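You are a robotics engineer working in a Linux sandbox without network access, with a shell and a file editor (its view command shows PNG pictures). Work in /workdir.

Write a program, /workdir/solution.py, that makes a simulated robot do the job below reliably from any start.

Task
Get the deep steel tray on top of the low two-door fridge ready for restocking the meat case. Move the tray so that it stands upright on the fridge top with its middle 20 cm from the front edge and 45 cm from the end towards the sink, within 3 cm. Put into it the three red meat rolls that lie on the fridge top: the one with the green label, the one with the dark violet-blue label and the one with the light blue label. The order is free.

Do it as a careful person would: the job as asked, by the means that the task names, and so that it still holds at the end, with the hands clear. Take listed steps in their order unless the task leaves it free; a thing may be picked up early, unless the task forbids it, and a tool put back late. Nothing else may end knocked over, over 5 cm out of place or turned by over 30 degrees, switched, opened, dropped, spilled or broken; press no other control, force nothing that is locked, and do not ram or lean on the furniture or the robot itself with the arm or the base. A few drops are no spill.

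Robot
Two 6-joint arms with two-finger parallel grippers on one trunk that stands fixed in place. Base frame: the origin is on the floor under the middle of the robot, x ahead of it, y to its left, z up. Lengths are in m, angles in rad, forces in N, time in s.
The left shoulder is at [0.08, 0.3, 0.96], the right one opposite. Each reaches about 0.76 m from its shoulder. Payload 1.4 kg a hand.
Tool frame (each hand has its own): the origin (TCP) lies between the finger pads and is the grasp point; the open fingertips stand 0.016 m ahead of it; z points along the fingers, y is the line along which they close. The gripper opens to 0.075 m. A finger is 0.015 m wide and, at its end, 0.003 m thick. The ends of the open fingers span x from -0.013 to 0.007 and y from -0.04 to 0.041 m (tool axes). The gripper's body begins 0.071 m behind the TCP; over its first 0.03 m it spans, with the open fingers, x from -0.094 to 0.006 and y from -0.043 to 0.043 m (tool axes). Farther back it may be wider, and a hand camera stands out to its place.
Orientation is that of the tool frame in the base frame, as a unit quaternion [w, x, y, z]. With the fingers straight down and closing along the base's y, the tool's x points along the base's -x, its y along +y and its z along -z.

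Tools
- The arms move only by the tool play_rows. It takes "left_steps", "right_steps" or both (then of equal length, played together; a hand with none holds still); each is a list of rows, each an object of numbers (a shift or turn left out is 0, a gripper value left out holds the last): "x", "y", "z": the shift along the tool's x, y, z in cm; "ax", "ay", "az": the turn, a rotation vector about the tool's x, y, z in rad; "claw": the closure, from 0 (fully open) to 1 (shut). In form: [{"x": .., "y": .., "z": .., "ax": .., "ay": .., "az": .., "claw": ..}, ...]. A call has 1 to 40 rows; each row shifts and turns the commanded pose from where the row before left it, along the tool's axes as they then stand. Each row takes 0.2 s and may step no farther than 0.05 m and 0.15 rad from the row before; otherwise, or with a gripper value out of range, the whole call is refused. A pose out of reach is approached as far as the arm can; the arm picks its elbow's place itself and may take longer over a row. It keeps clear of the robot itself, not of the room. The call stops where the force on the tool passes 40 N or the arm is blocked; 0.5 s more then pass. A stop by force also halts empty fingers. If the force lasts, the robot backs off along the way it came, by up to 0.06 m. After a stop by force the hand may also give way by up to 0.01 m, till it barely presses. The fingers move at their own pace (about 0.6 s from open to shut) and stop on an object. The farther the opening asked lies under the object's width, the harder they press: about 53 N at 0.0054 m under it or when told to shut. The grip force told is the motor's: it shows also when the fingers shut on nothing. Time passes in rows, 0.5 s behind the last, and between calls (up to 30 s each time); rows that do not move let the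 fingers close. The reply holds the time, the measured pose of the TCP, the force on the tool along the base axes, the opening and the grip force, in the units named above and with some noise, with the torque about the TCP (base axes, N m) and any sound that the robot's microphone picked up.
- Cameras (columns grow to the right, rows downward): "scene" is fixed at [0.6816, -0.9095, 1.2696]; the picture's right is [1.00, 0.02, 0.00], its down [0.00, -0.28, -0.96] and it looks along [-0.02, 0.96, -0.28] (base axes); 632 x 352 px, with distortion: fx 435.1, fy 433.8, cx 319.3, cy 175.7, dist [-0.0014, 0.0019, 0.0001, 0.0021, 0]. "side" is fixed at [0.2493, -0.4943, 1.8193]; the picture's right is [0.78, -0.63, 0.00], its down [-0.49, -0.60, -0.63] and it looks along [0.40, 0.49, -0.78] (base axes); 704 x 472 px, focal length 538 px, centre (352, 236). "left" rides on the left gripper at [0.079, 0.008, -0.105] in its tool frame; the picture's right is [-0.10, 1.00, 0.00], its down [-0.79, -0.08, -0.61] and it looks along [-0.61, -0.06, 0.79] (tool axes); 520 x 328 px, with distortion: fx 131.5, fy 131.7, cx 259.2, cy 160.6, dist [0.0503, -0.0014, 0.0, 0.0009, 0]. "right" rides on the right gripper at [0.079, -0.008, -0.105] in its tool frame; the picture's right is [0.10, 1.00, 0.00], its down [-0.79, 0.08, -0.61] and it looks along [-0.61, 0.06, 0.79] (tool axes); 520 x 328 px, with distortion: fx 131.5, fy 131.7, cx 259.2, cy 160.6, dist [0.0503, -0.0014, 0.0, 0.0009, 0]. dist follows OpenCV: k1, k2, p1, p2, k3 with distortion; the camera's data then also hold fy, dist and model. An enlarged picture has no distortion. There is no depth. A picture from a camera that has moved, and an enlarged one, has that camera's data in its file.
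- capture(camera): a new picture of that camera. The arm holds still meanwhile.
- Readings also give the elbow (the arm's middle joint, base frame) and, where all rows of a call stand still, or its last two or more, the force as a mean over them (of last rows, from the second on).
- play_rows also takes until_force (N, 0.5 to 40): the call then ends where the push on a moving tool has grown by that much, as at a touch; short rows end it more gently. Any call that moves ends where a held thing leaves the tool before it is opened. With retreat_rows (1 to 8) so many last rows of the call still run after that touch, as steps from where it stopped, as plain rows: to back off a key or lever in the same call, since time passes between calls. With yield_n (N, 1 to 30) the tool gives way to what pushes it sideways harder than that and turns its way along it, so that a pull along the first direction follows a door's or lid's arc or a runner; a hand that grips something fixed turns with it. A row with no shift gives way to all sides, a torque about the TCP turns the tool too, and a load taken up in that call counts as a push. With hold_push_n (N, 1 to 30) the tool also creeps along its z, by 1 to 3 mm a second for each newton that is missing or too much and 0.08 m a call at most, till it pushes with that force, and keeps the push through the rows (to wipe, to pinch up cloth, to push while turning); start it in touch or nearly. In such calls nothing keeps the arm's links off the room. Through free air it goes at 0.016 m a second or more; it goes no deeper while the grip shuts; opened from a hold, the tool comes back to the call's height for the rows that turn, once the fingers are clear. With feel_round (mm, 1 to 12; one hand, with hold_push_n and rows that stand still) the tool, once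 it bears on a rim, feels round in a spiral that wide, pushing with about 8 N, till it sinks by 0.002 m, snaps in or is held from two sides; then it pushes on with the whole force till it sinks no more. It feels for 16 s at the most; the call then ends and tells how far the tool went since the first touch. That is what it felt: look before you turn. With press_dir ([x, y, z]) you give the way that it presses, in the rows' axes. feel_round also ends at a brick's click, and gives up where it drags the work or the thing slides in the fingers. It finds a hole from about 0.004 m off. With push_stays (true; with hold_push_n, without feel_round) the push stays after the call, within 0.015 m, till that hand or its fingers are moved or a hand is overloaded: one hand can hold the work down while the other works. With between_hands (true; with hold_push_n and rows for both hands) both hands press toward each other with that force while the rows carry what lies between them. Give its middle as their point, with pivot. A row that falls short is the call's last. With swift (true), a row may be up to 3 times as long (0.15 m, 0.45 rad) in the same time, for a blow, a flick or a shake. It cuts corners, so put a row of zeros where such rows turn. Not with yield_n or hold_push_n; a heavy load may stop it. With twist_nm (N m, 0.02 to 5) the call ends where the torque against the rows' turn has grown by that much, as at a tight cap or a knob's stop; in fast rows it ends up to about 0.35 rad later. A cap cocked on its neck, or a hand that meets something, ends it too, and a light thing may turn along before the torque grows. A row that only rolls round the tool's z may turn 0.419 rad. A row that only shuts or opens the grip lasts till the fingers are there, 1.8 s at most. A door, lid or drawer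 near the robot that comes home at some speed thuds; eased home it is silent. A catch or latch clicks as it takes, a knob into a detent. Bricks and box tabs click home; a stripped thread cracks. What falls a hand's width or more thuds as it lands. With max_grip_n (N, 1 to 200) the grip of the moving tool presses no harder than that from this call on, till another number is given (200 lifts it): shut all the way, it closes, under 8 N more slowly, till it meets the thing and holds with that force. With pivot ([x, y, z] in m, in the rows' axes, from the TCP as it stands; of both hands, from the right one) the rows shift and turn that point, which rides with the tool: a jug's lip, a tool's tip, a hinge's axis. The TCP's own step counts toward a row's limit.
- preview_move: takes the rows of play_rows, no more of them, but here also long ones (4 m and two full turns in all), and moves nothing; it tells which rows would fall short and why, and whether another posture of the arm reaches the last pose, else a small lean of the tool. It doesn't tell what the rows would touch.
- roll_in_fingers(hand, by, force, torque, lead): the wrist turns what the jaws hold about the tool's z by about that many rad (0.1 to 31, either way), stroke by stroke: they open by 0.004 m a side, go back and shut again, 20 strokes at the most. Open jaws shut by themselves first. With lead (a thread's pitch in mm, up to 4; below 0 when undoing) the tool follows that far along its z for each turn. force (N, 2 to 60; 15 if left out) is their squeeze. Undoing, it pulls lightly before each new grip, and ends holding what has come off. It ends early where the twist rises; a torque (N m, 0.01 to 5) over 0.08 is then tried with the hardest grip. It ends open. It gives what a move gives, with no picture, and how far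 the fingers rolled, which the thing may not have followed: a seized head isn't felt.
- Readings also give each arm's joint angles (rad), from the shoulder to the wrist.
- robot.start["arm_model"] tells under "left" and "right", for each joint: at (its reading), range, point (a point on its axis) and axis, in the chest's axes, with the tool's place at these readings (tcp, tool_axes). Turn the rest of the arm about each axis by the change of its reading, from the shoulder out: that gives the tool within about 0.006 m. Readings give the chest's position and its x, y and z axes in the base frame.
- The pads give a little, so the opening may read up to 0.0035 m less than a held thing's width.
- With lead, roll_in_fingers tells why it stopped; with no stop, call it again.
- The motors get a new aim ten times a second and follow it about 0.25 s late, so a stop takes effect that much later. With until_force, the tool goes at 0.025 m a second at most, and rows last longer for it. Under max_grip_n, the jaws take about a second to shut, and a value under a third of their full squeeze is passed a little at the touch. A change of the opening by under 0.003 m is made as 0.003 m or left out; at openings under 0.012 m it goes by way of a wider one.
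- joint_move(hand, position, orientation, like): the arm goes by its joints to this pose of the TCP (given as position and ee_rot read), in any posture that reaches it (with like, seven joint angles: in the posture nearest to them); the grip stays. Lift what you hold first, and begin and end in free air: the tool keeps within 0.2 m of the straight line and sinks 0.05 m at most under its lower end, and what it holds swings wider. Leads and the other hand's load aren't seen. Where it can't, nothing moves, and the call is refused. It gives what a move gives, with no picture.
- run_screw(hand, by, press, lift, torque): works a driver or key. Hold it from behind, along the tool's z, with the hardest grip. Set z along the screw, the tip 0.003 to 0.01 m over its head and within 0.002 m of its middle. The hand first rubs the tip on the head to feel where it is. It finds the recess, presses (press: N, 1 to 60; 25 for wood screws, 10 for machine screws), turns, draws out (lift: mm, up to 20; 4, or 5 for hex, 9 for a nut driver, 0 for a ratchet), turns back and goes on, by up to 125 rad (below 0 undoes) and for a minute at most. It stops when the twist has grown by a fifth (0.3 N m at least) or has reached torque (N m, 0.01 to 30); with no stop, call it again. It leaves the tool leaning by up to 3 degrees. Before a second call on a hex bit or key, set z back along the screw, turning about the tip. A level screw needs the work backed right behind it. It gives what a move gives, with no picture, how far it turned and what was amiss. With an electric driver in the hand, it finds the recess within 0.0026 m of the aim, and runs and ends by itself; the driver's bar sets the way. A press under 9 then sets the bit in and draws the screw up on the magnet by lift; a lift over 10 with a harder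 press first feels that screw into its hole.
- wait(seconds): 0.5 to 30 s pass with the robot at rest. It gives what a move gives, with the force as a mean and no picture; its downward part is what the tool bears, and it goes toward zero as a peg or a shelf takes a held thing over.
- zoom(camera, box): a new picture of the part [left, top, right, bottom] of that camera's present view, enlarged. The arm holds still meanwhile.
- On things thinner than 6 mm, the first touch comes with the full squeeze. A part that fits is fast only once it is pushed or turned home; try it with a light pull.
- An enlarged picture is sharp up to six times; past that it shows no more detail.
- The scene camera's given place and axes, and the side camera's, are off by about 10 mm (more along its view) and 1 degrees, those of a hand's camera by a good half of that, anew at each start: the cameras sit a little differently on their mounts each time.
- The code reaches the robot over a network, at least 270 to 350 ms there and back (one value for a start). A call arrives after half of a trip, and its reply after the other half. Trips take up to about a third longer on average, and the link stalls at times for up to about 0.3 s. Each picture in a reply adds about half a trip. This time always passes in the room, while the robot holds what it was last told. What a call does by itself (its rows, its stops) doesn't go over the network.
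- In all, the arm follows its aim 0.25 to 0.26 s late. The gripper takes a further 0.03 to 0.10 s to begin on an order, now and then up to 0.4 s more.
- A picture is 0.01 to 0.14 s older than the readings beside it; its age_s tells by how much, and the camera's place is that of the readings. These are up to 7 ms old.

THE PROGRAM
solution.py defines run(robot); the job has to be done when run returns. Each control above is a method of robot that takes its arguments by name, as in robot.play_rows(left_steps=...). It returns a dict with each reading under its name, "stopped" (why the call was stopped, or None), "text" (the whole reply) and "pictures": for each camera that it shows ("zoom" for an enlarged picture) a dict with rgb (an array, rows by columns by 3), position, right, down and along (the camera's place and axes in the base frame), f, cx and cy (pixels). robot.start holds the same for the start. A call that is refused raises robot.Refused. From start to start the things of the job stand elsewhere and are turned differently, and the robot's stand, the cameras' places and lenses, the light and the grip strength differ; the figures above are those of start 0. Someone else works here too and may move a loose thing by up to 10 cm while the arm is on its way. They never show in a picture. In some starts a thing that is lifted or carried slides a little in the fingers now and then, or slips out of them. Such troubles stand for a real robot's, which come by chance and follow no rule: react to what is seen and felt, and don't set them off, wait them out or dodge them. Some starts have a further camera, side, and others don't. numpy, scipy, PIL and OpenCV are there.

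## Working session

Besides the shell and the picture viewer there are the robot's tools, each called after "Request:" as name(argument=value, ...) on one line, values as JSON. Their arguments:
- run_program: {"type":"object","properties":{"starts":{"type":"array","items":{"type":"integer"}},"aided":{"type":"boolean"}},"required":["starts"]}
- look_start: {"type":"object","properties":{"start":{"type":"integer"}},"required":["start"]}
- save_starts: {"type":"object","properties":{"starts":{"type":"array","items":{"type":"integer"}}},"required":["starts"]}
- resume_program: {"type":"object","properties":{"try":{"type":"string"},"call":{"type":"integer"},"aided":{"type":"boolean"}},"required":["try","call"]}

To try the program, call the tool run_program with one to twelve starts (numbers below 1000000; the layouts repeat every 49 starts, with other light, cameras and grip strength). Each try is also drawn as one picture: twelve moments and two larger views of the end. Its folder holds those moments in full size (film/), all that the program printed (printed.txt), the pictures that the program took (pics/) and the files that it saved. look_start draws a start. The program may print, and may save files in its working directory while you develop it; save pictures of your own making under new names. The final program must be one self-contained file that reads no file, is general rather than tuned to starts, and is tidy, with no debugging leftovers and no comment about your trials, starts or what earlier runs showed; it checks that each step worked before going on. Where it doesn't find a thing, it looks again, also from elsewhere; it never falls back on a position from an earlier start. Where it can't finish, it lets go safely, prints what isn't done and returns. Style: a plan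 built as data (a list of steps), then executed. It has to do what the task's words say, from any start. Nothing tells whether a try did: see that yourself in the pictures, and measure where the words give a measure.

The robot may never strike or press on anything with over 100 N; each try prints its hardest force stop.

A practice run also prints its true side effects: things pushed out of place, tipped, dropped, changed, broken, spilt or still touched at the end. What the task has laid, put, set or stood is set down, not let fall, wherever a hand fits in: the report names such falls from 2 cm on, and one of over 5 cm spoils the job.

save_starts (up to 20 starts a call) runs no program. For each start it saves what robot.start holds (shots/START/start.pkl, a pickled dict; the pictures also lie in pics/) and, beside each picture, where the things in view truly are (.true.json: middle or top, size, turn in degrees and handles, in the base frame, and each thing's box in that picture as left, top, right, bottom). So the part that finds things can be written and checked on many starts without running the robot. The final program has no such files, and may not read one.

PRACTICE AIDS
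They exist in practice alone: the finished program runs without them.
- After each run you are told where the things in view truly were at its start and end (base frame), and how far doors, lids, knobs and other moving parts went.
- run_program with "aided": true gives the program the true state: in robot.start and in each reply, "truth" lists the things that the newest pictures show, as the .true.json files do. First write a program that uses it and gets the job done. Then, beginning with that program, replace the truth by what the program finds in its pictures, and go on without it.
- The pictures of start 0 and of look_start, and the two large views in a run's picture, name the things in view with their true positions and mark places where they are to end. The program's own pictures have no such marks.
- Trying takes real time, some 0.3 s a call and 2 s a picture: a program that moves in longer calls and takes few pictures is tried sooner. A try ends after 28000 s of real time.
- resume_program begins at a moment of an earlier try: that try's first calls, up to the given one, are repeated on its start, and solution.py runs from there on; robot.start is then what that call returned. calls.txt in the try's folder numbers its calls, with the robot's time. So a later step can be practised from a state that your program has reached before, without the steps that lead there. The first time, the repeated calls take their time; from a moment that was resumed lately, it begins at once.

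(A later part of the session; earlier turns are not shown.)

```bash
cd /workdir && ls && cat mk.sh && wc -l src/* && cat src/a_geo.py src/d_arm.py
```

```text
__pycache__
dev
mk.sh
mont.py
pics
runs
shots
solution.py
src
src_013
src_016
start0
summ.py
cd /workdir; cat src/a_geo.py src/b_vis.py src/c_scene.py src/d_arm.py src/e_job.py $1 > solution.py; python3 -m py_compile solution.py && wc -l solution.py
  182 src/a_geo.py
  286 src/b_vis.py
  142 src/c_scene.py
  263 src/d_arm.py
  376 src/e_job.py
 1249 total
"""Sets the steel tray at its place on the fridge top and lays the three meat rolls into it."""
from collections import Counter, namedtuple
from contextlib import suppress
from dataclasses import dataclass
from functools import partial

import cv2
import numpy as np
from scipy.ndimage import map_coordinates
from scipy.optimize import differential_evolution, least_squares
from scipy.spatial.transform import Rotation

# The fridge top and the things on it (m). Flat things have a pose (x, y, yaw), rolls (x, y, z, yaw, pitch, spin).
TOP_HEIGHT, TOP_HALF = 0.87, np.array([0.35, 0.45])
GOAL = np.array([0.20, 0.45]) - TOP_HALF
TRAY_HALF, TRAY_HEIGHT, TRAY_CORNER, FLANGE, TRAY_FLOOR = np.array([0.1325, 0.1625]), 0.10, 0.03, 0.014, 0.004
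ROLL_RADIUS, ROLL_HALF = 0.0312, 0.049
ROLL_HEIGHT, ROLL_CORE = TOP_HEIGHT + ROLL_RADIUS, np.array([[-0.06], [0.0], [0.06]])
FULL_OPENING = 0.075

# Hue (degrees) and the saturation at which a colour counts in full.
LABELS = {"green": (132, 0.36), "violet-blue": (250, 0.48), "light blue": (195, 0.32)}
MEAT = (2, 0.48)

UP = np.array([0.0, 0.0, 1.0])
RANDOM = np.random.default_rng(0)


class Trouble(Exception):
    """Something went otherwise than planned; the step has to begin anew."""


# ---------------------------------------------------------------- geometry

def norm(v):
    return np.linalg.norm(v, axis=-1)


def unit(v):
    return v / norm(v)[..., None]


def dot(a, b):
    return (a * b).sum(-1)


def wrap(a, period=2 * np.pi):
    return (a + period / 2) % period - period / 2


def heading(a):
    a = np.asarray(a, float)
    return np.stack([np.cos(a), np.sin(a), np.zeros_like(a)], -1)


def bearing(v):
    return np.arctan2(v[..., 1], v[..., 0])


def turn(axis, angle=1.0):
    v = np.asarray(axis, float) * np.asarray(angle, float)[..., None]
    return Rotation.from_rotvec(v.reshape(-1, 3)).as_matrix().reshape(v.shape + (3,))


def rotation_vector(R):
    return Rotation.from_matrix(R).as_rotvec()


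def flip(R):
    return np.swapaxes(R, -1, -2)


def apply(R, v):
    return (R @ np.asarray(v, float)[..., None])[..., 0]


def place(points, pose):
    """Points of a flat thing in the base frame."""
    pose = np.asarray(pose)[..., None, :]
    c, s = np.cos(pose[..., 2]), np.sin(pose[..., 2])
    x, y, z = np.moveaxis(points, -1, 0)
    return np.stack([pose[..., 0] + c * x - s * y, pose[..., 1] + s * x + c * y, TOP_HEIGHT + z + 0 * c], -1)


def local(points, pose):
    """Base-frame points in the frame of a flat thing."""
    return (np.asarray(points) - [pose[0], pose[1], TOP_HEIGHT]) @ turn(UP, pose[2])


def beyond(points, pose, half):
    """How far points lie outside a flat thing's rectangle, seen from above (below zero: inside)."""
    over = np.abs(local(points, pose)[..., :2]) - half
    return norm(np.maximum(over, 0)) + np.minimum(over.max(-1), 0)


def roll_axes(pose):
    """Axes of a roll: x along it, z through its label."""
    return turn(UP, pose[..., 3]) @ turn([0, 1, 0], pose[..., 4]) @ turn([1, 0, 0], pose[..., 5])


def roll_core(middle, yaw):
    """Points along the axis of a level roll."""
    return middle[..., None, :] + ROLL_CORE * heading(yaw)[..., None, :]


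def search(cost, first, step, rounds=14, count=200, keep=20):
    """Minimise a vectorised cost by evolving the best of the first samples. Returns the best and its cost."""
    pool, costs = first[:0], np.zeros(0)
    for k in range(rounds):
        pool, costs = np.vstack([pool, first]), np.concatenate([costs] + [cost(part) for part in np.array_split(first, len(first) // 500 + 1)])
        best = np.argsort(costs)[:keep]
        pool, costs = pool[best], costs[best]
        a, b, c = pool[RANDOM.integers(len(pool), size=(3, count))]
        noise = RANDOM.normal(size=a.shape) * step * 0.1 ** (k / rounds + RANDOM.random((count, 1)))
        first = a + RANDOM.random((count, 1)) * 0.8 * (b - c) + noise
    return pool[0], costs[0]


def around(middle, spread, count):
    return np.vstack([middle, middle + RANDOM.normal(size=(count - 1, len(middle))) * spread])


class Kinematics:
    """Closed-form kinematics of one arm. Angles: yaw, three pitches, wrist swing, wrist roll."""

    def __init__(self, model, chest):
        used = [i for i, (lo, hi) in enumerate(model["range"]) if hi > lo]
        point = np.array(model["point"])[used] + chest
        axis = np.array(model["axis"])[used]
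        tcp, R = np.array(model["tcp"]) + chest, np.array(model["tool_axes"]).T
        along = np.linalg.lstsq(np.stack([axis[4], -axis[5]], 1), point[5] - point[4], rcond=None)[0]
        wrist = point[4] + along[0] * axis[4]
        self.base = np.array([point[0][0], point[0][1], point[1][2]])
        self.lead = norm(point[1] - self.base)
        self.links = norm(np.array([point[2] - point[1], point[3] - point[2], wrist - point[3]]))
        self.tool = R.T @ (tcp - wrist)
        self.low, self.high = np.full(6, -9.0), np.full(6, 9.0)
        self.bias = np.zeros(9)    # true minus read joint angles, and a shift of the whole arm
        now = self.inverse(tcp, R)[0]
        side = heading(now[0] + np.pi / 2)
        sign = np.sign(dot(axis, np.array([UP, side, side, side, np.cross(wrist - point[3], side), R[:, 2]])))
        ends = now[:, None] + sign[:, None] * (np.array(model["range"])[used] - np.array(model["at"])[used, None])
        self.low, self.high = ends.min(1), ends.max(1)
        self.low[2] = max(self.low[2], 0.0)

    def inverse(self, p, R):
        """Joint angles for tool poses, the spare reach (m) and the spare joint travel (rad)."""
        w = p - apply(R, self.tool) - self.base - self.bias[6:]
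        yaw = bearing(w)
        out, side, z = heading(yaw), heading(yaw + np.pi / 2), R[..., 2]
        swing = np.arcsin(np.clip(dot(z, side), -1, 1))
        pitch = np.arctan2(dot(z, out), z[..., 2]) % (2 * np.pi)
        normal = np.cos(pitch)[..., None] * out - np.sin(pitch)[..., None] * UP
        roll = np.arctan2(-dot(R[..., 1], normal), dot(R[..., 0], normal))
        a, b, c = self.links
        r = dot(w, out) - self.lead - c * np.sin(pitch)
        h = w[..., 2] - c * np.cos(pitch)
        d = np.hypot(r, h)
        elbow = np.arccos(np.clip((d * d - a * a - b * b) / (2 * a * b), -1, 1))
        shoulder = np.arctan2(r, h) - np.arctan2(b * np.sin(elbow), a + b * np.cos(elbow))
        q = np.stack([yaw, shoulder, elbow, pitch - shoulder - elbow, swing, roll], -1) - self.bias[:6]
        travel = np.minimum(q - self.low, self.high - q)
        travel[..., 2] = self.high[2] - q[..., 2]
        return q, a + b - d, travel.min(-1)

    def forward(self, q):
        """Tool position, tool axes and the places of elbow, wrist hinge and wrist centre."""
        q = q + self.bias[:6]
        out, side = heading(q[..., 0]), heading(q[..., 0] + np.pi / 2)
        at, joints = self.base + self.bias[6:] + self.lead * out, []
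        for k, length in enumerate(self.links):
            pitch = q[..., 1:k + 2].sum(-1)[..., None]
            link = np.sin(pitch) * out + np.cos(pitch) * UP
            at = at + length * link
            joints.append(at)
        normal = np.cross(side, link)
        z = np.cos(q[..., 4:5]) * link + np.sin(q[..., 4:5]) * side
        x = np.cos(q[..., 5:6]) * normal + np.sin(q[..., 5:6]) * np.cross(z, normal)
        R = np.stack([x, np.cross(z, x), z], -1)
        return at + apply(R, self.tool), R, np.stack(joints, -2)


# ---------------------------------------------------------------- moving

# Points on a finger's outside (x, y beyond the pad, z) and spheres round the rest of the hand (x, y, z, radius).
FINGER_POINTS = np.array([(x, y, z) for y, z, back in [(0.002, 0.015, -0.011), (0.005, 0, -0.02), (0.009, -0.015, -0.028),
                          (0.014, -0.03, -0.037), (0.02, -0.045, -0.045), (0.026, -0.06, -0.045), (0.029, -0.073, -0.045)] for x in (0.005, back)])
HAND_SPHERES = np.array([(x, y, -0.085, 0.02) for x in (-0.008, -0.044, -0.08) for y in (-0.029, 0.029)]
                        + [(-0.044, 0, -0.13, 0.04), (0.04, 0, -0.12, 0.012), (0.088, 0, -0.117, 0.022)])
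LINK_RADIUS = 0.045

# Joint angles from which a hand's camera overlooks the fridge top. The arm rests at the first.
LOOKOUTS = {"left": np.array([(-1.13, -0.54, 1.53, 1.66, 0.92, 1.94), (1.04, -0.47, 1.73, 1.66, -1.06, -1.94),
                              (0.45, -0.27, 0.55, 1.66, -0.19, 1.25), (0.68, 0.55, 0.53, 1.66, -1.05, -1.94)]),
            "right": np.array([(-0.98, -0.47, 1.68, 1.66, 1.06, 1.94), (1.25, -0.64, 1.58, 1.66, -0.85, -1.94),
                               (-0.45, -0.27, 0.55, 1.66, 0.19, -1.25), (-0.68, 0.55, 0.53, 1.66, 1.05, 1.94)])}
BIAS_SPREAD = np.array([0.014, 0.014, 0.018, 0.07, 0.045, 0.05, 0.01, 0.01, 0.006])


def hold_axes(yaw, pitch, bank):
    """Tool axes for gripping across a level line with this heading, pitched along it and banked round it."""
    along, across = heading(yaw), heading(np.asarray(yaw) + np.pi / 2)
    pitch, bank = np.asarray(pitch, float)[..., None], np.asarray(bank, float)[..., None]
    down = np.sin(bank) * across - np.cos(bank) * UP
    z = np.cos(pitch) * down + np.sin(pitch) * along
    x = np.sin(pitch) * down - np.cos(pitch) * along
    return np.stack([x, np.cross(z, x), z], -1)


def camera_of(data):
    return np.array(data["position"], float), np.array([data["right"], data["down"], data["along"]], float)


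def shortfall(value, least, ample):
    """A cost that is small where a margin is less than ample, and 1 or more where it is a millimetre under the least."""
    return np.maximum(ample - value, 0) ** 2 / ample + 1000 * np.maximum(least - value, 0)


def angle_between(A, B):
    return norm(rotation_vector(A.T @ B))


class Arm:
    """One arm with its hand camera. Poses are a position and a matrix of tool axes in the base frame."""

    def __init__(self, robot, side, scene):
        self.robot, self.side, self.scene = robot, side, scene
        self.told, self.kinematics = (Kinematics(robot.start["arm_model"][side], np.array(robot.start["chest position"])) for _ in range(2))
        self.reading = robot.start
        self.command = self.read_pose()
        self.stopped = False        # after a stop, the commanded pose is only roughly known
        self.error = np.zeros(6)    # what a close look shows the read pose to be off near the present posture
        self.mount = None           # the camera's position and axes in the tool frame
        self.load = None

    def told_pose(self):
        return np.array(self.reading[f"{self.side}_position"]), Rotation.from_quat(np.roll(self.reading[f"{self.side}_ee_rot"], -1)).as_matrix()

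    def as_told(self, p, R):
        return self.told.forward(self.kinematics.inverse(p, R)[0])[:2]

    def read_pose(self):
        """The pose that the robot tells, corrected for the bias of its readings."""
        return self.kinematics.forward(self.told.inverse(*self.told_pose())[0])[:2]

    def pose(self):
        p, R = self.read_pose()
        return p + self.error[:3], turn(self.error[3:]) @ R

    def as_read(self, p, R):
        return p - self.error[:3], turn(-self.error[3:]) @ R

    def opening(self):
        return self.reading[f"{self.side}_grip_width"]

    def holds_roll(self):
        return 0.05 < self.opening() < 0.069

    def outward(self, p):
        return unit((p - self.kinematics.base) * [1, 1, 0])

    def clearance(self, p, R, opening, joints, without=(), between=None):
        """How far hand and arm stay from the things, except for the fingers from what is to lie between them."""
        finger = FINGER_POINTS + [0, opening / 2, 0]
        fingers, hand = (p[..., None, :] + points @ flip(R) for points in (np.vstack([finger, finger * [1, -1, 1]]), HAND_SPHERES[:, :3]))
        body = np.concatenate([hand, joints, (joints[..., :1, :] + 2 * joints[..., 1:2, :]) / 3], -2)
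        return np.minimum(self.scene.clearance(fingers, 0.002, (*without, between)),
                          self.scene.clearance(body, np.r_[HAND_SPHERES[:, 3], np.full(4, LINK_RADIUS)], without))

    def strain(self, points, R, opening, without=(), between=None):
        """The cost of tool poses along a way (the first axis), from the spare reach, joint travel and clearance."""
        q, reach, travel = self.kinematics.inverse(*self.as_read(points, R + np.zeros(points.shape)[..., None]))
        gap = self.clearance(points, R, opening, self.kinematics.forward(q)[2], without, between)
        return shortfall(reach.min(0), 0.003, 0.02) + shortfall(0.1 * travel.min(0), 0.008, 0.02) + shortfall(gap.min(0), 0.002, 0.02)

    def play(self, rows, **options):
        for first in range(0, len(rows), 40):
            self.reading = self.robot.play_rows(**{f"{self.side}_steps": rows[first:first + 40]}, **options)
            if self.reading["stopped"] or "out of reach" in self.reading["text"]:
                self.command, self.stopped = self.read_pose(), True
                raise Trouble(f"the {self.side} arm was stopped: {self.reading['stopped'] or 'out of reach'}")

    def glide(self, poses, pace, opening=None):
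        """Command the tool through read poses in straight lines, pace metres a row."""
        (p, R), rows = self.as_told(*self.command), []
        for next_p, next_R in (self.as_told(*pose) for pose in poses):
            twist = rotation_vector(R.T @ next_R)
            count = int(max(norm(next_p - p) / pace, norm(twist) / min(0.14, 5 * pace))) + 1
            for _ in range(count):
                rows.append(dict(zip(("x", "y", "z", "ax", "ay", "az"), np.r_[100 * R.T @ (next_p - p), twist].astype(float) / count)))
                R = R @ turn(twist / count)
            p = next_p
        if opening is not None:
            rows[0]["claw"] = 1 - opening / FULL_OPENING
        self.command = poses[-1]
        self.play([{key: float(value) for key, value in row.items()} for row in rows])

    def reachable(self, p, R):
        """The pose, drawn in and tilted as far as the arm's length and the ends of its joints demand."""
        for _ in range(20):
            q, reach, travel = self.kinematics.inverse(p, R)
            if reach < 0.0005:
                p = p - (0.001 - reach) * self.outward(p)
            elif travel < 0.03:
                R = self.kinematics.forward(np.clip(q, self.kinematics.low + 0.035, self.kinematics.high - 0.035))[1]
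            else:
                break
        return p, R

    def shift(self, step, pace=0.012):
        self.glide([self.reachable(self.command[0] + step, self.command[1])], pace)

    def settle(self, p, R, tries=2, pace=0.012):
        """Bring the tool to a true pose nearby, making up for the arm's sag and friction."""
        for _ in range(tries):
            now_p, now_R = self.pose()
            if norm(p - now_p) > 0.003 or angle_between(now_R, R) > 0.03:
                self.glide([self.reachable(self.command[0] + p - now_p, R @ now_R.T @ self.command[1])], pace)

    def travel(self, goal, opening=None):
        """Go by the joints to a posture, raising the shoulder on the way as far as the things below demand."""
        start = self.kinematics.inverse(*self.command)[0]
        routes = []
        for lifts in [(a, b) for a in (0, 0.12, 0.25, 0.4) for b in (0, 0.12, 0.25, 0.4)] if self.scene.tray is not None else [(0, 0)]:
            corners = [start, start - np.eye(6)[1] * lifts[0], goal - np.eye(6)[1] * lifts[1], goal]
            q = np.vstack([np.linspace(a, b, int(np.ceil(np.abs(b - a).max() / 0.06)) + 1)[1:] for a, b in zip(corners, corners[1:])] + [goal])
            p, R, joints = self.kinematics.forward(q)
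            gap = 1.0
            if self.scene.tray is not None:
                without = [self.load.label] if self.load else []
                gap = self.clearance(p, R, FULL_OPENING, joints, without)
                if self.load:
                    gap = np.minimum(gap, self.scene.clearance(self.load.points(p, R), ROLL_RADIUS + 0.015, without))
                gap = np.minimum(gap + np.maximum(0.03 - np.minimum(norm(p - p[0]), norm(p - p[-1])), 0), 0.03).min()
            routes.append((gap - 0.01 * sum(lifts), p, R))
        _, p, R = max(routes, key=lambda route: route[0])
        keep = np.r_[np.arange(1, len(p) - 1, 2), len(p) - 1]
        self.glide(list(zip(p[keep], R[keep])), 0.03 if self.load else 0.045, opening)

    def park(self, lookout, opening):
        """Go up to a lookout."""
        self.error = np.zeros(6)
        self.rise()
        self.travel(LOOKOUTS[self.side][lookout], opening)
        if self.stopped:
            p, R = self.as_told(*self.command)
            self.reading = self.robot.joint_move(hand=self.side, position=p.tolist(), orientation=np.roll(Rotation.from_matrix(R).as_quat(), 1).tolist(),
                                                 like=self.reading[f"{self.side}_joint angles"])
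            self.stopped = False

    def go(self, p, R, opening=None):
        """Bring the tool to a true pose anywhere."""
        sag = 0.015 * UP if self.load else 0
        self.travel(self.kinematics.inverse(*self.reachable(*self.as_read(p + sag, R)))[0], opening)
        self.settle(p, R, tries=1, pace=0.02)

    def descend(self, way, tolerance):
        """Follow a way down, and make sure that nothing holds the hand up."""
        for p in way.points[[0, 2]]:
            self.settle(p, way.axes, tries=1)
        self.settle(way.points[-1], way.axes, tries=1 if self.load else 2, pace=0.008)
        if norm(self.pose()[0] - way.points[-1]) > tolerance:
            raise Trouble(f"something is in the {self.side} hand's way")

    def ascend(self, way):
        """Draw back along the fingers, then go up as the way came down."""
        start = self.read_pose()[0] + (0.015 * UP if self.load else 0)
        self.glide([self.reachable(start + step, self.command[1]) for step in (-0.04 * way.axes[:, 2], way.points[0] - way.points[-1])], 0.012)

    def rise(self):
        """Lift the fingers clear of the tray's rim."""
        height = TOP_HEIGHT + TRAY_HEIGHT + (0.07 if self.load else 0.04) - self.read_pose()[0][2]
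        if height > 0.01:
            self.shift(height * UP, 0.025)

    def slide(self, step):
        """Move what is held along the top."""
        goal = self.read_pose()[0] + step
        for _ in range(3):
            rest = (goal - self.read_pose()[0]) * [1, 1, 0]
            if norm(rest) > 0.003:
                self.shift(rest, 0.01)

    def touch_down(self):
        """Take up the joints' friction, then lower the hand until it no longer sinks."""
        self.shift(-0.012 * UP, 0.006)
        height = np.inf
        while TOP_HEIGHT < self.read_pose()[0][2] < height - 0.004:
            height = self.read_pose()[0][2]
            self.shift(-0.012 * UP, 0.006)

    def grip(self, force):
        with suppress(Trouble):
            self.play([{"claw": 1.0}], max_grip_n=force)
            self.play([{}])

    def release(self):
        """Ease off sideways, then open the fingers."""
        with suppress(Trouble):
            self.shift((self.read_pose()[0] - self.command[0]) * [1, 1, 0])
        with suppress(Trouble):
            self.play([{"claw": 0.0}])
        if self.opening() < 0.07:
            raise Trouble(f"the {self.side} hand didn't open")
        self.load = None

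    def learn_mount(self):
        """Learn from the open fingers' outline how the camera sits on the hand."""
        data = self.robot.capture(camera=self.side)["pictures"][self.side]
        (p, R), (position, axes) = self.told_pose(), camera_of(data)
        position = R.T @ (position - p)
        view = View([Picture(data)], position + TOP_HEIGHT * UP, axes @ R, position + TOP_HEIGHT * UP, (0.004, 0.001))
        self.mount = position + view.error[:3] * (view.register([finger_edges()], [np.zeros(3)]) > 0.5), axes @ R

    def learn_bias(self, views):
        """Find the bias of the readings that explains where the camera truly was in these views."""
        def misses(bias):
            self.kinematics.bias = bias
            p, R, _ = self.kinematics.forward(q)
            return np.r_[np.ravel(p - true_p) / 0.003, np.ravel(rotation_vector(R @ flip(true_R))) / 0.012, bias / BIAS_SPREAD]

        def tool(position, axes):
            return position - axes.T @ self.mount[1] @ self.mount[0], axes.T @ self.mount[1]

        q = np.array([self.kinematics.inverse(*tool(view.position, view.axes))[0] for view in views])
        true_p, true_R = map(np.array, zip(*(tool(*view.camera()) for view in views)))
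        commanded = self.kinematics.inverse(*self.command)[0]
        self.kinematics.bias = least_squares(misses, self.kinematics.bias, x_scale=BIAS_SPREAD, loss="soft_l1", f_scale=2).x
        self.command = self.kinematics.forward(commanded)[:2]

    def look(self, detail=None, enlargement=2.25):
        """The view of the hand camera, with an enlarged picture round a point of detail."""
        data = self.robot.capture(camera=self.side)["pictures"][self.side]
        p, R = self.read_pose()
        doubt = (p, (0.007, 0.03)) if self.kinematics.bias.any() else (p - R @ self.kinematics.tool, (0.012, 0.07))
        view = View([Picture(data)], p + R @ self.mount[0], self.mount[1] @ R.T, *doubt)
        if detail is not None:
            half = np.array(view.pictures[0].size) / (2 * enlargement)
            middle = np.clip(view.pictures[0].pixels(view.seen(detail[None]))[0], half, view.pictures[0].size - half)
            box = np.r_[middle - half, middle + half].astype(int).tolist()
            view.pictures.append(Picture(self.robot.zoom(camera=self.side, box=box)["pictures"]["zoom"]))
        for hull in hand_hulls(self.opening()):
            view.cover(p + hull @ R.T)
        return view
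```

```bash
cd /workdir && cat src/e_job.py
```

```text
# ---------------------------------------------------------------- planning

ROLL_FORCE, TRAY_FORCE = 45, 200

# Tool positions from the hover to the touch, the tool's axes, and the chosen values that they follow from.
Way = namedtuple("Way", "points axes values")


class Load:
    """A roll in the fingers. Its grip is the tool's pitch, and how far its middle lies along it and beyond the TCP."""

    def __init__(self, label, grip):
        self.label, self.grip = label, grip

    def points(self, p, R):
        pitch, along, depth = self.grip
        return p[..., None, :] + ((along + ROLL_CORE) * [-np.cos(pitch), 0, np.sin(pitch)] + depth * np.array([np.sin(pitch), 0, np.cos(pitch)])) @ flip(R)


def choose(cost, bounds, earlier=None):
    """The cheapest values within the bounds, or None where none will do. A way once chosen is kept to, even if a little tight."""
    def total(values):
        return cost(*values) + (0 if earlier is None else 0.1 * norm((values.T - earlier) / np.ptp(bounds, 1)))

    best = differential_evolution(total, bounds, strategy="randtobest1bin", maxiter=130, popsize=140 // len(bounds), tol=0.003, recombination=0.8,
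                                  rng=RANDOM, x0=None if earlier is None else np.clip(earlier, *(np.array(bounds) + [1e-6, -1e-6]).T), polish=False, updating="deferred", vectorized=True)
    return best.x if best.fun < (1 if earlier is None else 8) else None


def way_down(p, R, lift=0.035):
    near = p - 0.04 * R[..., 2]
    return np.stack([near + np.multiply.outer(lift, UP), near + np.multiply.outer(lift / 2, UP), near, p])


def roll_way(middle, yaw, bank, grip, lift=0.035):
    """The way down to where the hand holds a level roll with this middle and heading."""
    pitch, along, depth = (np.asarray(value) for value in grip)
    R = hold_axes(yaw, pitch, bank)
    return way_down(middle - along[..., None] * heading(yaw) - depth[..., None] * hold_axes(yaw, 0, bank)[..., 2], R, lift), R


def snap(angle, base, period):
    return angle - wrap(angle - base, period)


class IntoTray:
    """Places for a roll in the tray: side by side, from its ends inwards."""
    steepest, bounds = 0.5, [(-0.05, 0.05), (-0.11, 0.11), (0, 0.06), (-4, 4), (-0.7, 0.7)]

    def __init__(self, scene):
        self.scene = scene

    def way(self, grip, x, y, rise, yaw, bank):
        middle = place(np.stack([x, y, TRAY_FLOOR + ROLL_RADIUS + rise], -1), self.scene.tray).reshape(np.shape(x) + (3,))
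        points, R = roll_way(middle, yaw, bank, grip, TRAY_HEIGHT - 0.01 - rise)
        points[:3] -= np.multiply.outer(0.2 * y, heading(self.scene.tray[2] + np.pi / 2))
        return points, R, roll_core(middle, yaw)

    def cost(self, core, x, y, rise, yaw, bank):
        return 0.7 * (0.11 - np.abs(y)) + 0.2 * np.abs(x) + 5 * rise + 0.2 * np.sin(yaw - self.scene.tray[2]) ** 2


class BesideTray:
    """Places for a roll on the fridge top where the left hand reaches it and the tray doesn't pass."""
    steepest, bounds = 1.0, [(-0.1, 0.25), (-0.25, 0.1), (-4, 4), (-0.7, 0.7)]

    def __init__(self, scene):
        self.scene = scene

    def way(self, grip, x, y, yaw, bank):
        middle = np.stack([x, y, 0 * x], -1) + [*(self.scene.loading_spot()[:2] - [0.04, 0.30]), ROLL_HEIGHT]
        return (*roll_way(middle, yaw, bank, grip), roll_core(middle, yaw))

    def cost(self, core, x, y, yaw, bank):
        room = self.scene.sweep_gap(core, self.scene.loading_spot())
        edge = -beyond(core, self.scene.top, TOP_HALF).max(-1)
        return np.hypot(x, y) + 0.04 * np.sin(yaw - 0.7) ** 2 + shortfall(room, 0.02, 0.06) + shortfall(edge, 0.035, 0.06)


def put_cost(arm, label, target, grip, values):
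    points, R, core = target.way(grip, *values)
    gap = arm.scene.clearance(core + (points - points[-1])[..., None, :], ROLL_RADIUS, ("top", label)).min(0)
    return arm.strain(points, R, FULL_OPENING, [label]) + shortfall(gap, 0.002, 0.015) + 0.02 * values[-1] ** 2 + target.cost(core, *values)


def plan_put(arm, target, earlier=None):
    """The way to set the held roll down."""
    label, grip = arm.load.label, arm.load.grip
    values = choose(lambda *values: put_cost(arm, label, target, grip, values), target.bounds, earlier)
    return None if values is None else Way(*target.way(grip, *values)[:2], values)


def plan_pick(arm, label, target, earlier=None):
    """The way to grip a roll so that it can be set down at the target or, with no target, dragged nearer."""
    roll = arm.scene.rolls[label]

    def way(pitch, along, depth, yaw, bank, *_):
        return roll_way(roll[:3], snap(yaw, roll[3], np.pi), bank, (pitch, along, depth))

    def cost(pitch, along, depth, yaw, bank, *put):
        own = arm.strain(*way(pitch, along, depth, yaw, bank), FULL_OPENING, between=label) + 0.02 * (pitch ** 2 + bank ** 2) + 3 * np.abs(depth)
        return own + (np.abs(along) + put_cost(arm, label, target, (pitch, along, depth), put) if target else 0.3 * np.abs(along))

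    pitch, along, depth = (target.steepest, 0.007, 0.008) if target else (1.1, 0.062, 0.012)
    values = choose(cost, [(-pitch, pitch), (-along, along), (-0.004, depth), (-4, 4), (-0.8, 0.8)] + (target.bounds if target else []), earlier)
    return None if values is None else Way(*way(*values), values)


def plan_stroke(arm, label, earlier=None):
    """The way to set the shut fingers on a roll, as far behind its top as they get, to roll it nearer."""
    roll = arm.scene.rolls[label]
    outward, axis, across = arm.outward(roll[:3]), heading(roll[3]), heading(roll[3] + np.pi / 2)
    across *= np.sign(across @ outward)
    path = np.outer([0.06, 0.04, 0.02, 0, -0.01], UP) - np.outer([0.03, 0.015, 0, 0, 0.05], outward)

    def way(along, behind, yaw, pitch, bank):
        R = hold_axes(yaw, pitch, bank)
        tip = roll[:3] + np.outer(along, axis) + ROLL_RADIUS * (np.outer(np.sin(behind), across) + np.outer(np.cos(behind), UP))
        return tip - 0.013 * R[..., 2] + path[:, None], R

    def cost(along, behind, yaw, pitch, bank):
        points, R = way(along, behind, yaw, pitch, bank)
        shank = arm.scene.clearance((points[3] - 0.02 * R[..., 2])[:, None], 0.01, ("top", "tray"))
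        return arm.strain(points, R, 0, between=label) + shortfall(shank, -0.004, 0.002) + 0.4 * np.abs(along) - 0.08 * behind + 0.02 * pitch ** 2

    values = choose(cost, [(-0.045, 0.045), (0, 0.01 + (across @ outward) ** 2), (-4, 4), (-0.6, 0.6), (-1.35, 1.35)], earlier)
    if values is not None:
        points, R = way(*values)
        return Way(points[:4, 0], R, values)


def plan_slide(arm, goal, earlier=None):
    """The way to grip the tray's rim, near the line along which its middle is to go."""
    tray = arm.scene.tray
    step = np.r_[goal[:2] - tray[:2], 0]

    def way(wall, along, yaw, pitch, bank, _):
        wall = snap(wall, 0, np.pi / 2)
        outward, sideways = heading(wall), heading(wall + np.pi / 2)
        half = np.r_[TRAY_HALF, 0]
        rim = outward * (half - FLANGE / 2) + np.asarray(along)[..., None] * sideways * (half - TRAY_CORNER - 0.015) + (TRAY_HEIGHT - 0.006) * UP
        R = hold_axes(snap(yaw, tray[2] + wall + np.pi / 2, np.pi), pitch, bank)
        return way_down(place(rim, tray).reshape(rim.shape), R, 0.02), R

    def cost(wall, along, yaw, pitch, bank, share):
        points, R = way(wall, along, yaw, pitch, bank, share)
        end = (points + share[:, None] * step)[2:]
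        lever = points[-1] - [*tray[:2], 0]
        return (arm.strain(points, R, FULL_OPENING, between="tray") + arm.strain(end, R, FULL_OPENING, ["tray", *LABELS]) + 0.02 * pitch ** 2 + 0.06 * bank ** 2
                + 0.6 * np.abs(np.cross(lever, unit(step))[:, 2]) - 0.05 * lever @ unit(step) + 0.3 * (1 - share))

    values = choose(cost, [(-3.9, 3.9), (-1, 1), (-4, 4), (-0.7, 0.7), (-0.55, 0.55), (0.3, 1)], earlier)
    return None if values is None else Way(*way(*values), values)


# ---------------------------------------------------------------- the job

class Job:
    def __init__(self, robot):
        self.robot, self.scene = robot, Scene()
        self.arms = self.left, self.right = Arm(robot, "left", self.scene), Arm(robot, "right", self.scene)
        self.troubles = (Trouble, robot.Refused)
        self.failures = Counter()    # of each way to handle a roll, since the last success
        self.watch = None            # the right hand's view from the lookout where it rests

    def look_round(self, lookout):
        views = []
        for arm in self.arms:
            with suppress(*self.troubles):
                arm.park(lookout, FULL_OPENING if arm.mount is None else 0)
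            if arm.mount is None:
                arm.learn_mount()
                arm.grip(ROLL_FORCE)
            views.append(arm.look(np.array([0.62, 0.1, TOP_HEIGHT]), 1.8))
        self.watch = views[-1]
        return views

    def get_bearings(self):
        """Find the fridge top, and learn each arm's bias from how the top looks from its lookouts. Tells whether that worked."""
        rounds = [self.look_round(lookout) for lookout in (2, 1, 3, 0)]
        data = self.robot.capture(camera="scene")["pictures"]["scene"]
        self.scene.top = top = self.scene.find_top(rounds[-1] + [View([Picture(data)], *camera_of(data), camera_of(data)[0], (0.01, 0.015))])
        for arm, views in zip(self.arms, zip(*rounds)):
            views = [view for view in views if top is not None and view.register([TOP_EDGES], [top]) > 0.4]
            if len(views) < 2:
                return False
            adjust(views, [TOP_EDGES], [top], [(1e-4, 1e-4, 1e-4)])
            arm.learn_bias(views)
        return True

    def survey(self):
        """Find the tray and the rolls anew, also from other lookouts where something is missing."""
        for lookouts in ([0], [1, 0]):
            if self.scene.update([view for lookout in lookouts for view in self.look_round(lookout)]):
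                return

    def check_roll(self, arm, label):
        """Look at the roll from nearby. It lies level on the top, so any other height or slope is the arm's error."""
        view = arm.look()
        self.scene.last_seen.update(self.scene.rolls)
        view.register([TOP_EDGES, TRAY_EDGES], [self.scene.top, self.scene.tray], 1500)
        roll = self.scene.find_roll([view], label, 0.1, 0.006, 0.04)
        if roll is None:
            raise Trouble(f"the roll with the {label} label isn't where it was")
        arm.error = view.error + np.r_[0, 0, ROLL_HEIGHT - roll[2], 0, 0, 0]
        self.scene.rolls[label] = np.r_[roll[:2], ROLL_HEIGHT, roll[3], 0, roll[5]]

    def check_tray(self):
        """Look with the right hand, which rests at its lookout, where the tray stands now. Returns the view."""
        view = self.right.look(np.r_[self.scene.tray[:2], TOP_HEIGHT + TRAY_HEIGHT + 0.02], 3)
        view.error = self.watch.error
        if not self.scene.track_tray(view):
            raise Trouble("the tray isn't where it was")
        return view

    def check_load(self):
        """Look where the tray stands, and how the roll in the left hand hangs over it."""
        view, load, (p, R) = self.check_tray(), self.left.load, self.left.pose()
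        middle, end = load.points(p, R)[1:]
        roll = self.scene.find_held_roll(view, load.label, middle, bearing(end - middle))
        if roll is not None:
            x, _, z = roll_axes(roll)[:, 0] @ R
            load.grip = np.arctan(-z / x), *load.grip[1:]
            self.left.error[:3] += roll[:3] - middle

    def home_in(self, arm, way, plan, check, opening=None):
        """Hover over the work and look, until what is seen no longer changes the way down. Returns that way."""
        for _ in range(4):
            if way is None:
                break
            arm.go(way.points[0], way.axes, opening)
            check()
            way = plan(way.values)
            if way and norm(way.points[0] - arm.pose()[0]) < 0.02 and angle_between(way.axes, arm.pose()[1]) < 0.2:
                return way
        raise Trouble(f"the {arm.side} hand finds no way down")

    def take(self, arm, label, target, way):
        way = self.home_in(arm, way, partial(plan_pick, arm, label, target), partial(self.check_roll, arm, label), FULL_OPENING)
        arm.descend(way, 0.012)
        arm.grip(ROLL_FORCE)
        if not arm.holds_roll():
            raise Trouble(f"the {arm.side} hand didn't get the roll")
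        arm.load = Load(label, way.values[:3])
        return way

    def put(self, arm, target, way):
        arm.error = np.zeros(6)
        way = self.home_in(arm, way, partial(plan_put, arm, target), self.check_load if isinstance(target, IntoTray) else lambda: None)
        if not arm.holds_roll():
            raise Trouble(f"the roll has slipped out of the {arm.side} hand")
        arm.descend(way, 0.025)
        arm.touch_down()
        middle, end = arm.load.points(*arm.pose())[1:]
        self.scene.rolls[arm.load.label] = np.r_[middle[:2], ROLL_HEIGHT, bearing(end - middle), 0, 0]
        arm.release()
        arm.ascend(way)

    def carry(self, arm, label, target):
        """Lift a roll and set it down at the target. Tells whether the arm has a way to."""
        if way := plan_pick(arm, label, target):
            way = self.take(arm, label, target, way)
            arm.ascend(way)
            self.put(arm, target, plan_put(arm, target, way.values[5:]))
        return bool(way)

    def drag(self, arm, label):
        """Pull a roll nearer by its end. Tells whether the arm has a way to."""
        if way := plan_pick(arm, label, None):
            way = self.take(arm, label, None, way)
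            arm.slide(-0.1 * arm.outward(way.points[-1]))
            arm.release()
            arm.ascend(way)
        return bool(way)

    def stroke(self, arm, label):
        """Roll a roll nearer with the fingertips. Tells whether the arm has a way to."""
        if way := plan_stroke(arm, label):
            way = self.home_in(arm, way, partial(plan_stroke, arm, label), partial(self.check_roll, arm, label), 0)
            arm.descend(way, 0.02)
            inward = -arm.outward(way.points[-1])
            arm.shift(0.01 * inward - 0.025 * UP, 0.006)
            arm.shift(0.06 * inward, 0.008)
            arm.shift(0.06 * UP)
        return bool(way)

    def move_roll(self, label, into_tray=True):
        """Lay a roll into the tray or else bring it nearer, by the first means that is possible and hasn't failed twice."""
        if label not in self.scene.rolls:
            raise Trouble(f"the roll with the {label} label isn't to be seen")
        near, far = sorted(self.arms, key=lambda arm: norm(self.scene.rolls[label][:3] - arm.kinematics.base))
        means = [partial(self.carry, self.left, label, IntoTray(self.scene)), partial(self.carry, near, label, BesideTray(self.scene)),
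                 partial(self.carry, far, label, BesideTray(self.scene)), partial(self.drag, near, label), partial(self.stroke, near, label)]
        for k in sorted(range(0 if into_tray else 1, len(means)), key=lambda k: self.failures[label, k] // 2):
            self.failures[label, k] += 1
            if means[k]():
                return self.failures.clear()
        raise Trouble(f"no hand gets at the roll with the {label} label")

    def move_tray(self, goal):
        """Slide the tray by its rim, after clearing its path."""
        scene = self.scene
        for label, roll in scene.rolls.items():
            if not scene.in_tray(label) and scene.sweep_gap(roll_core(roll[:3], roll[3]), goal) < 0.008:
                return self.move_roll(label, into_tray=False)
        arm = self.left
        way = self.home_in(arm, plan_slide(arm, goal), partial(plan_slide, arm, goal), self.check_tray, FULL_OPENING)
        arm.descend(way, 0.012)
        arm.grip(TRAY_FORCE)
        if not 0.004 < arm.opening() < 0.025:
            raise Trouble(f"the {arm.side} hand didn't get the tray's rim")
        self.check_tray()
        step = way.values[-1] * (goal - scene.tray)[:2]
        arm.slide(np.r_[step, 0])
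        scene.shift_tray(step)
        arm.release()
        arm.ascend(way)

    def let_go(self, arm):
        """Set down what the hand still holds, and open the fingers."""
        if arm.load and arm.holds_roll():
            with suppress(*self.troubles):
                arm.rise()
                self.put(arm, BesideTray(self.scene), plan_put(arm, BesideTray(self.scene)))
        if arm.load and arm.holds_roll():
            with suppress(*self.troubles):
                arm.touch_down()
        if arm.load or 0.003 < arm.opening() < 0.07:
            with suppress(*self.troubles):
                arm.release()


@dataclass
class Step:
    aim: str
    done: object
    act: object
    tries: int

    def due(self):
        return self.tries > 0 and not self.done()


def make_plan(job):
    scene = job.scene

    def tray_at(spot, tolerance):
        return norm((scene.tray - spot)[:2]) < tolerance

    order = sorted(LABELS, key=lambda label: norm(scene.rolls[label][:2] - scene.loading_spot()[:2] + [0.2, 0.3]) if label in scene.rolls else 9)
    loading = [Step(f"putting the roll with the {label} label into the tray", partial(scene.in_tray, label), partial(job.move_roll, label), 14) for label in order]
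    return [Step("bringing the tray within easy reach", lambda: tray_at(scene.loading_spot(), 0.035) or not any(map(Step.due, loading)),
                 partial(job.move_tray, scene.loading_spot()), 9),
            *loading,
            Step("setting the tray at its place", partial(tray_at, scene.spot(GOAL), 0.012), partial(job.move_tray, scene.spot(GOAL)), 9)]


def run(robot):
    job = Job(robot)
    if job.get_bearings() or job.get_bearings():
        job.survey()
    if job.scene.tray is None:
        return print("Nothing is done: the fridge top or the tray isn't to be seen.")
    plan = make_plan(job)
    while step := next(filter(Step.due, plan), None):
        step.tries -= 1
        try:
            step.act()
        except job.troubles as trouble:
            print(f"While {step.aim}: {trouble}")
            for arm in job.arms:
                job.let_go(arm)
        job.survey()
    undone = [step.aim for step in plan if not step.done()]
    print("Not done: " + "; ".join(undone) if undone else "The tray is at its place with the three rolls in it.")
```

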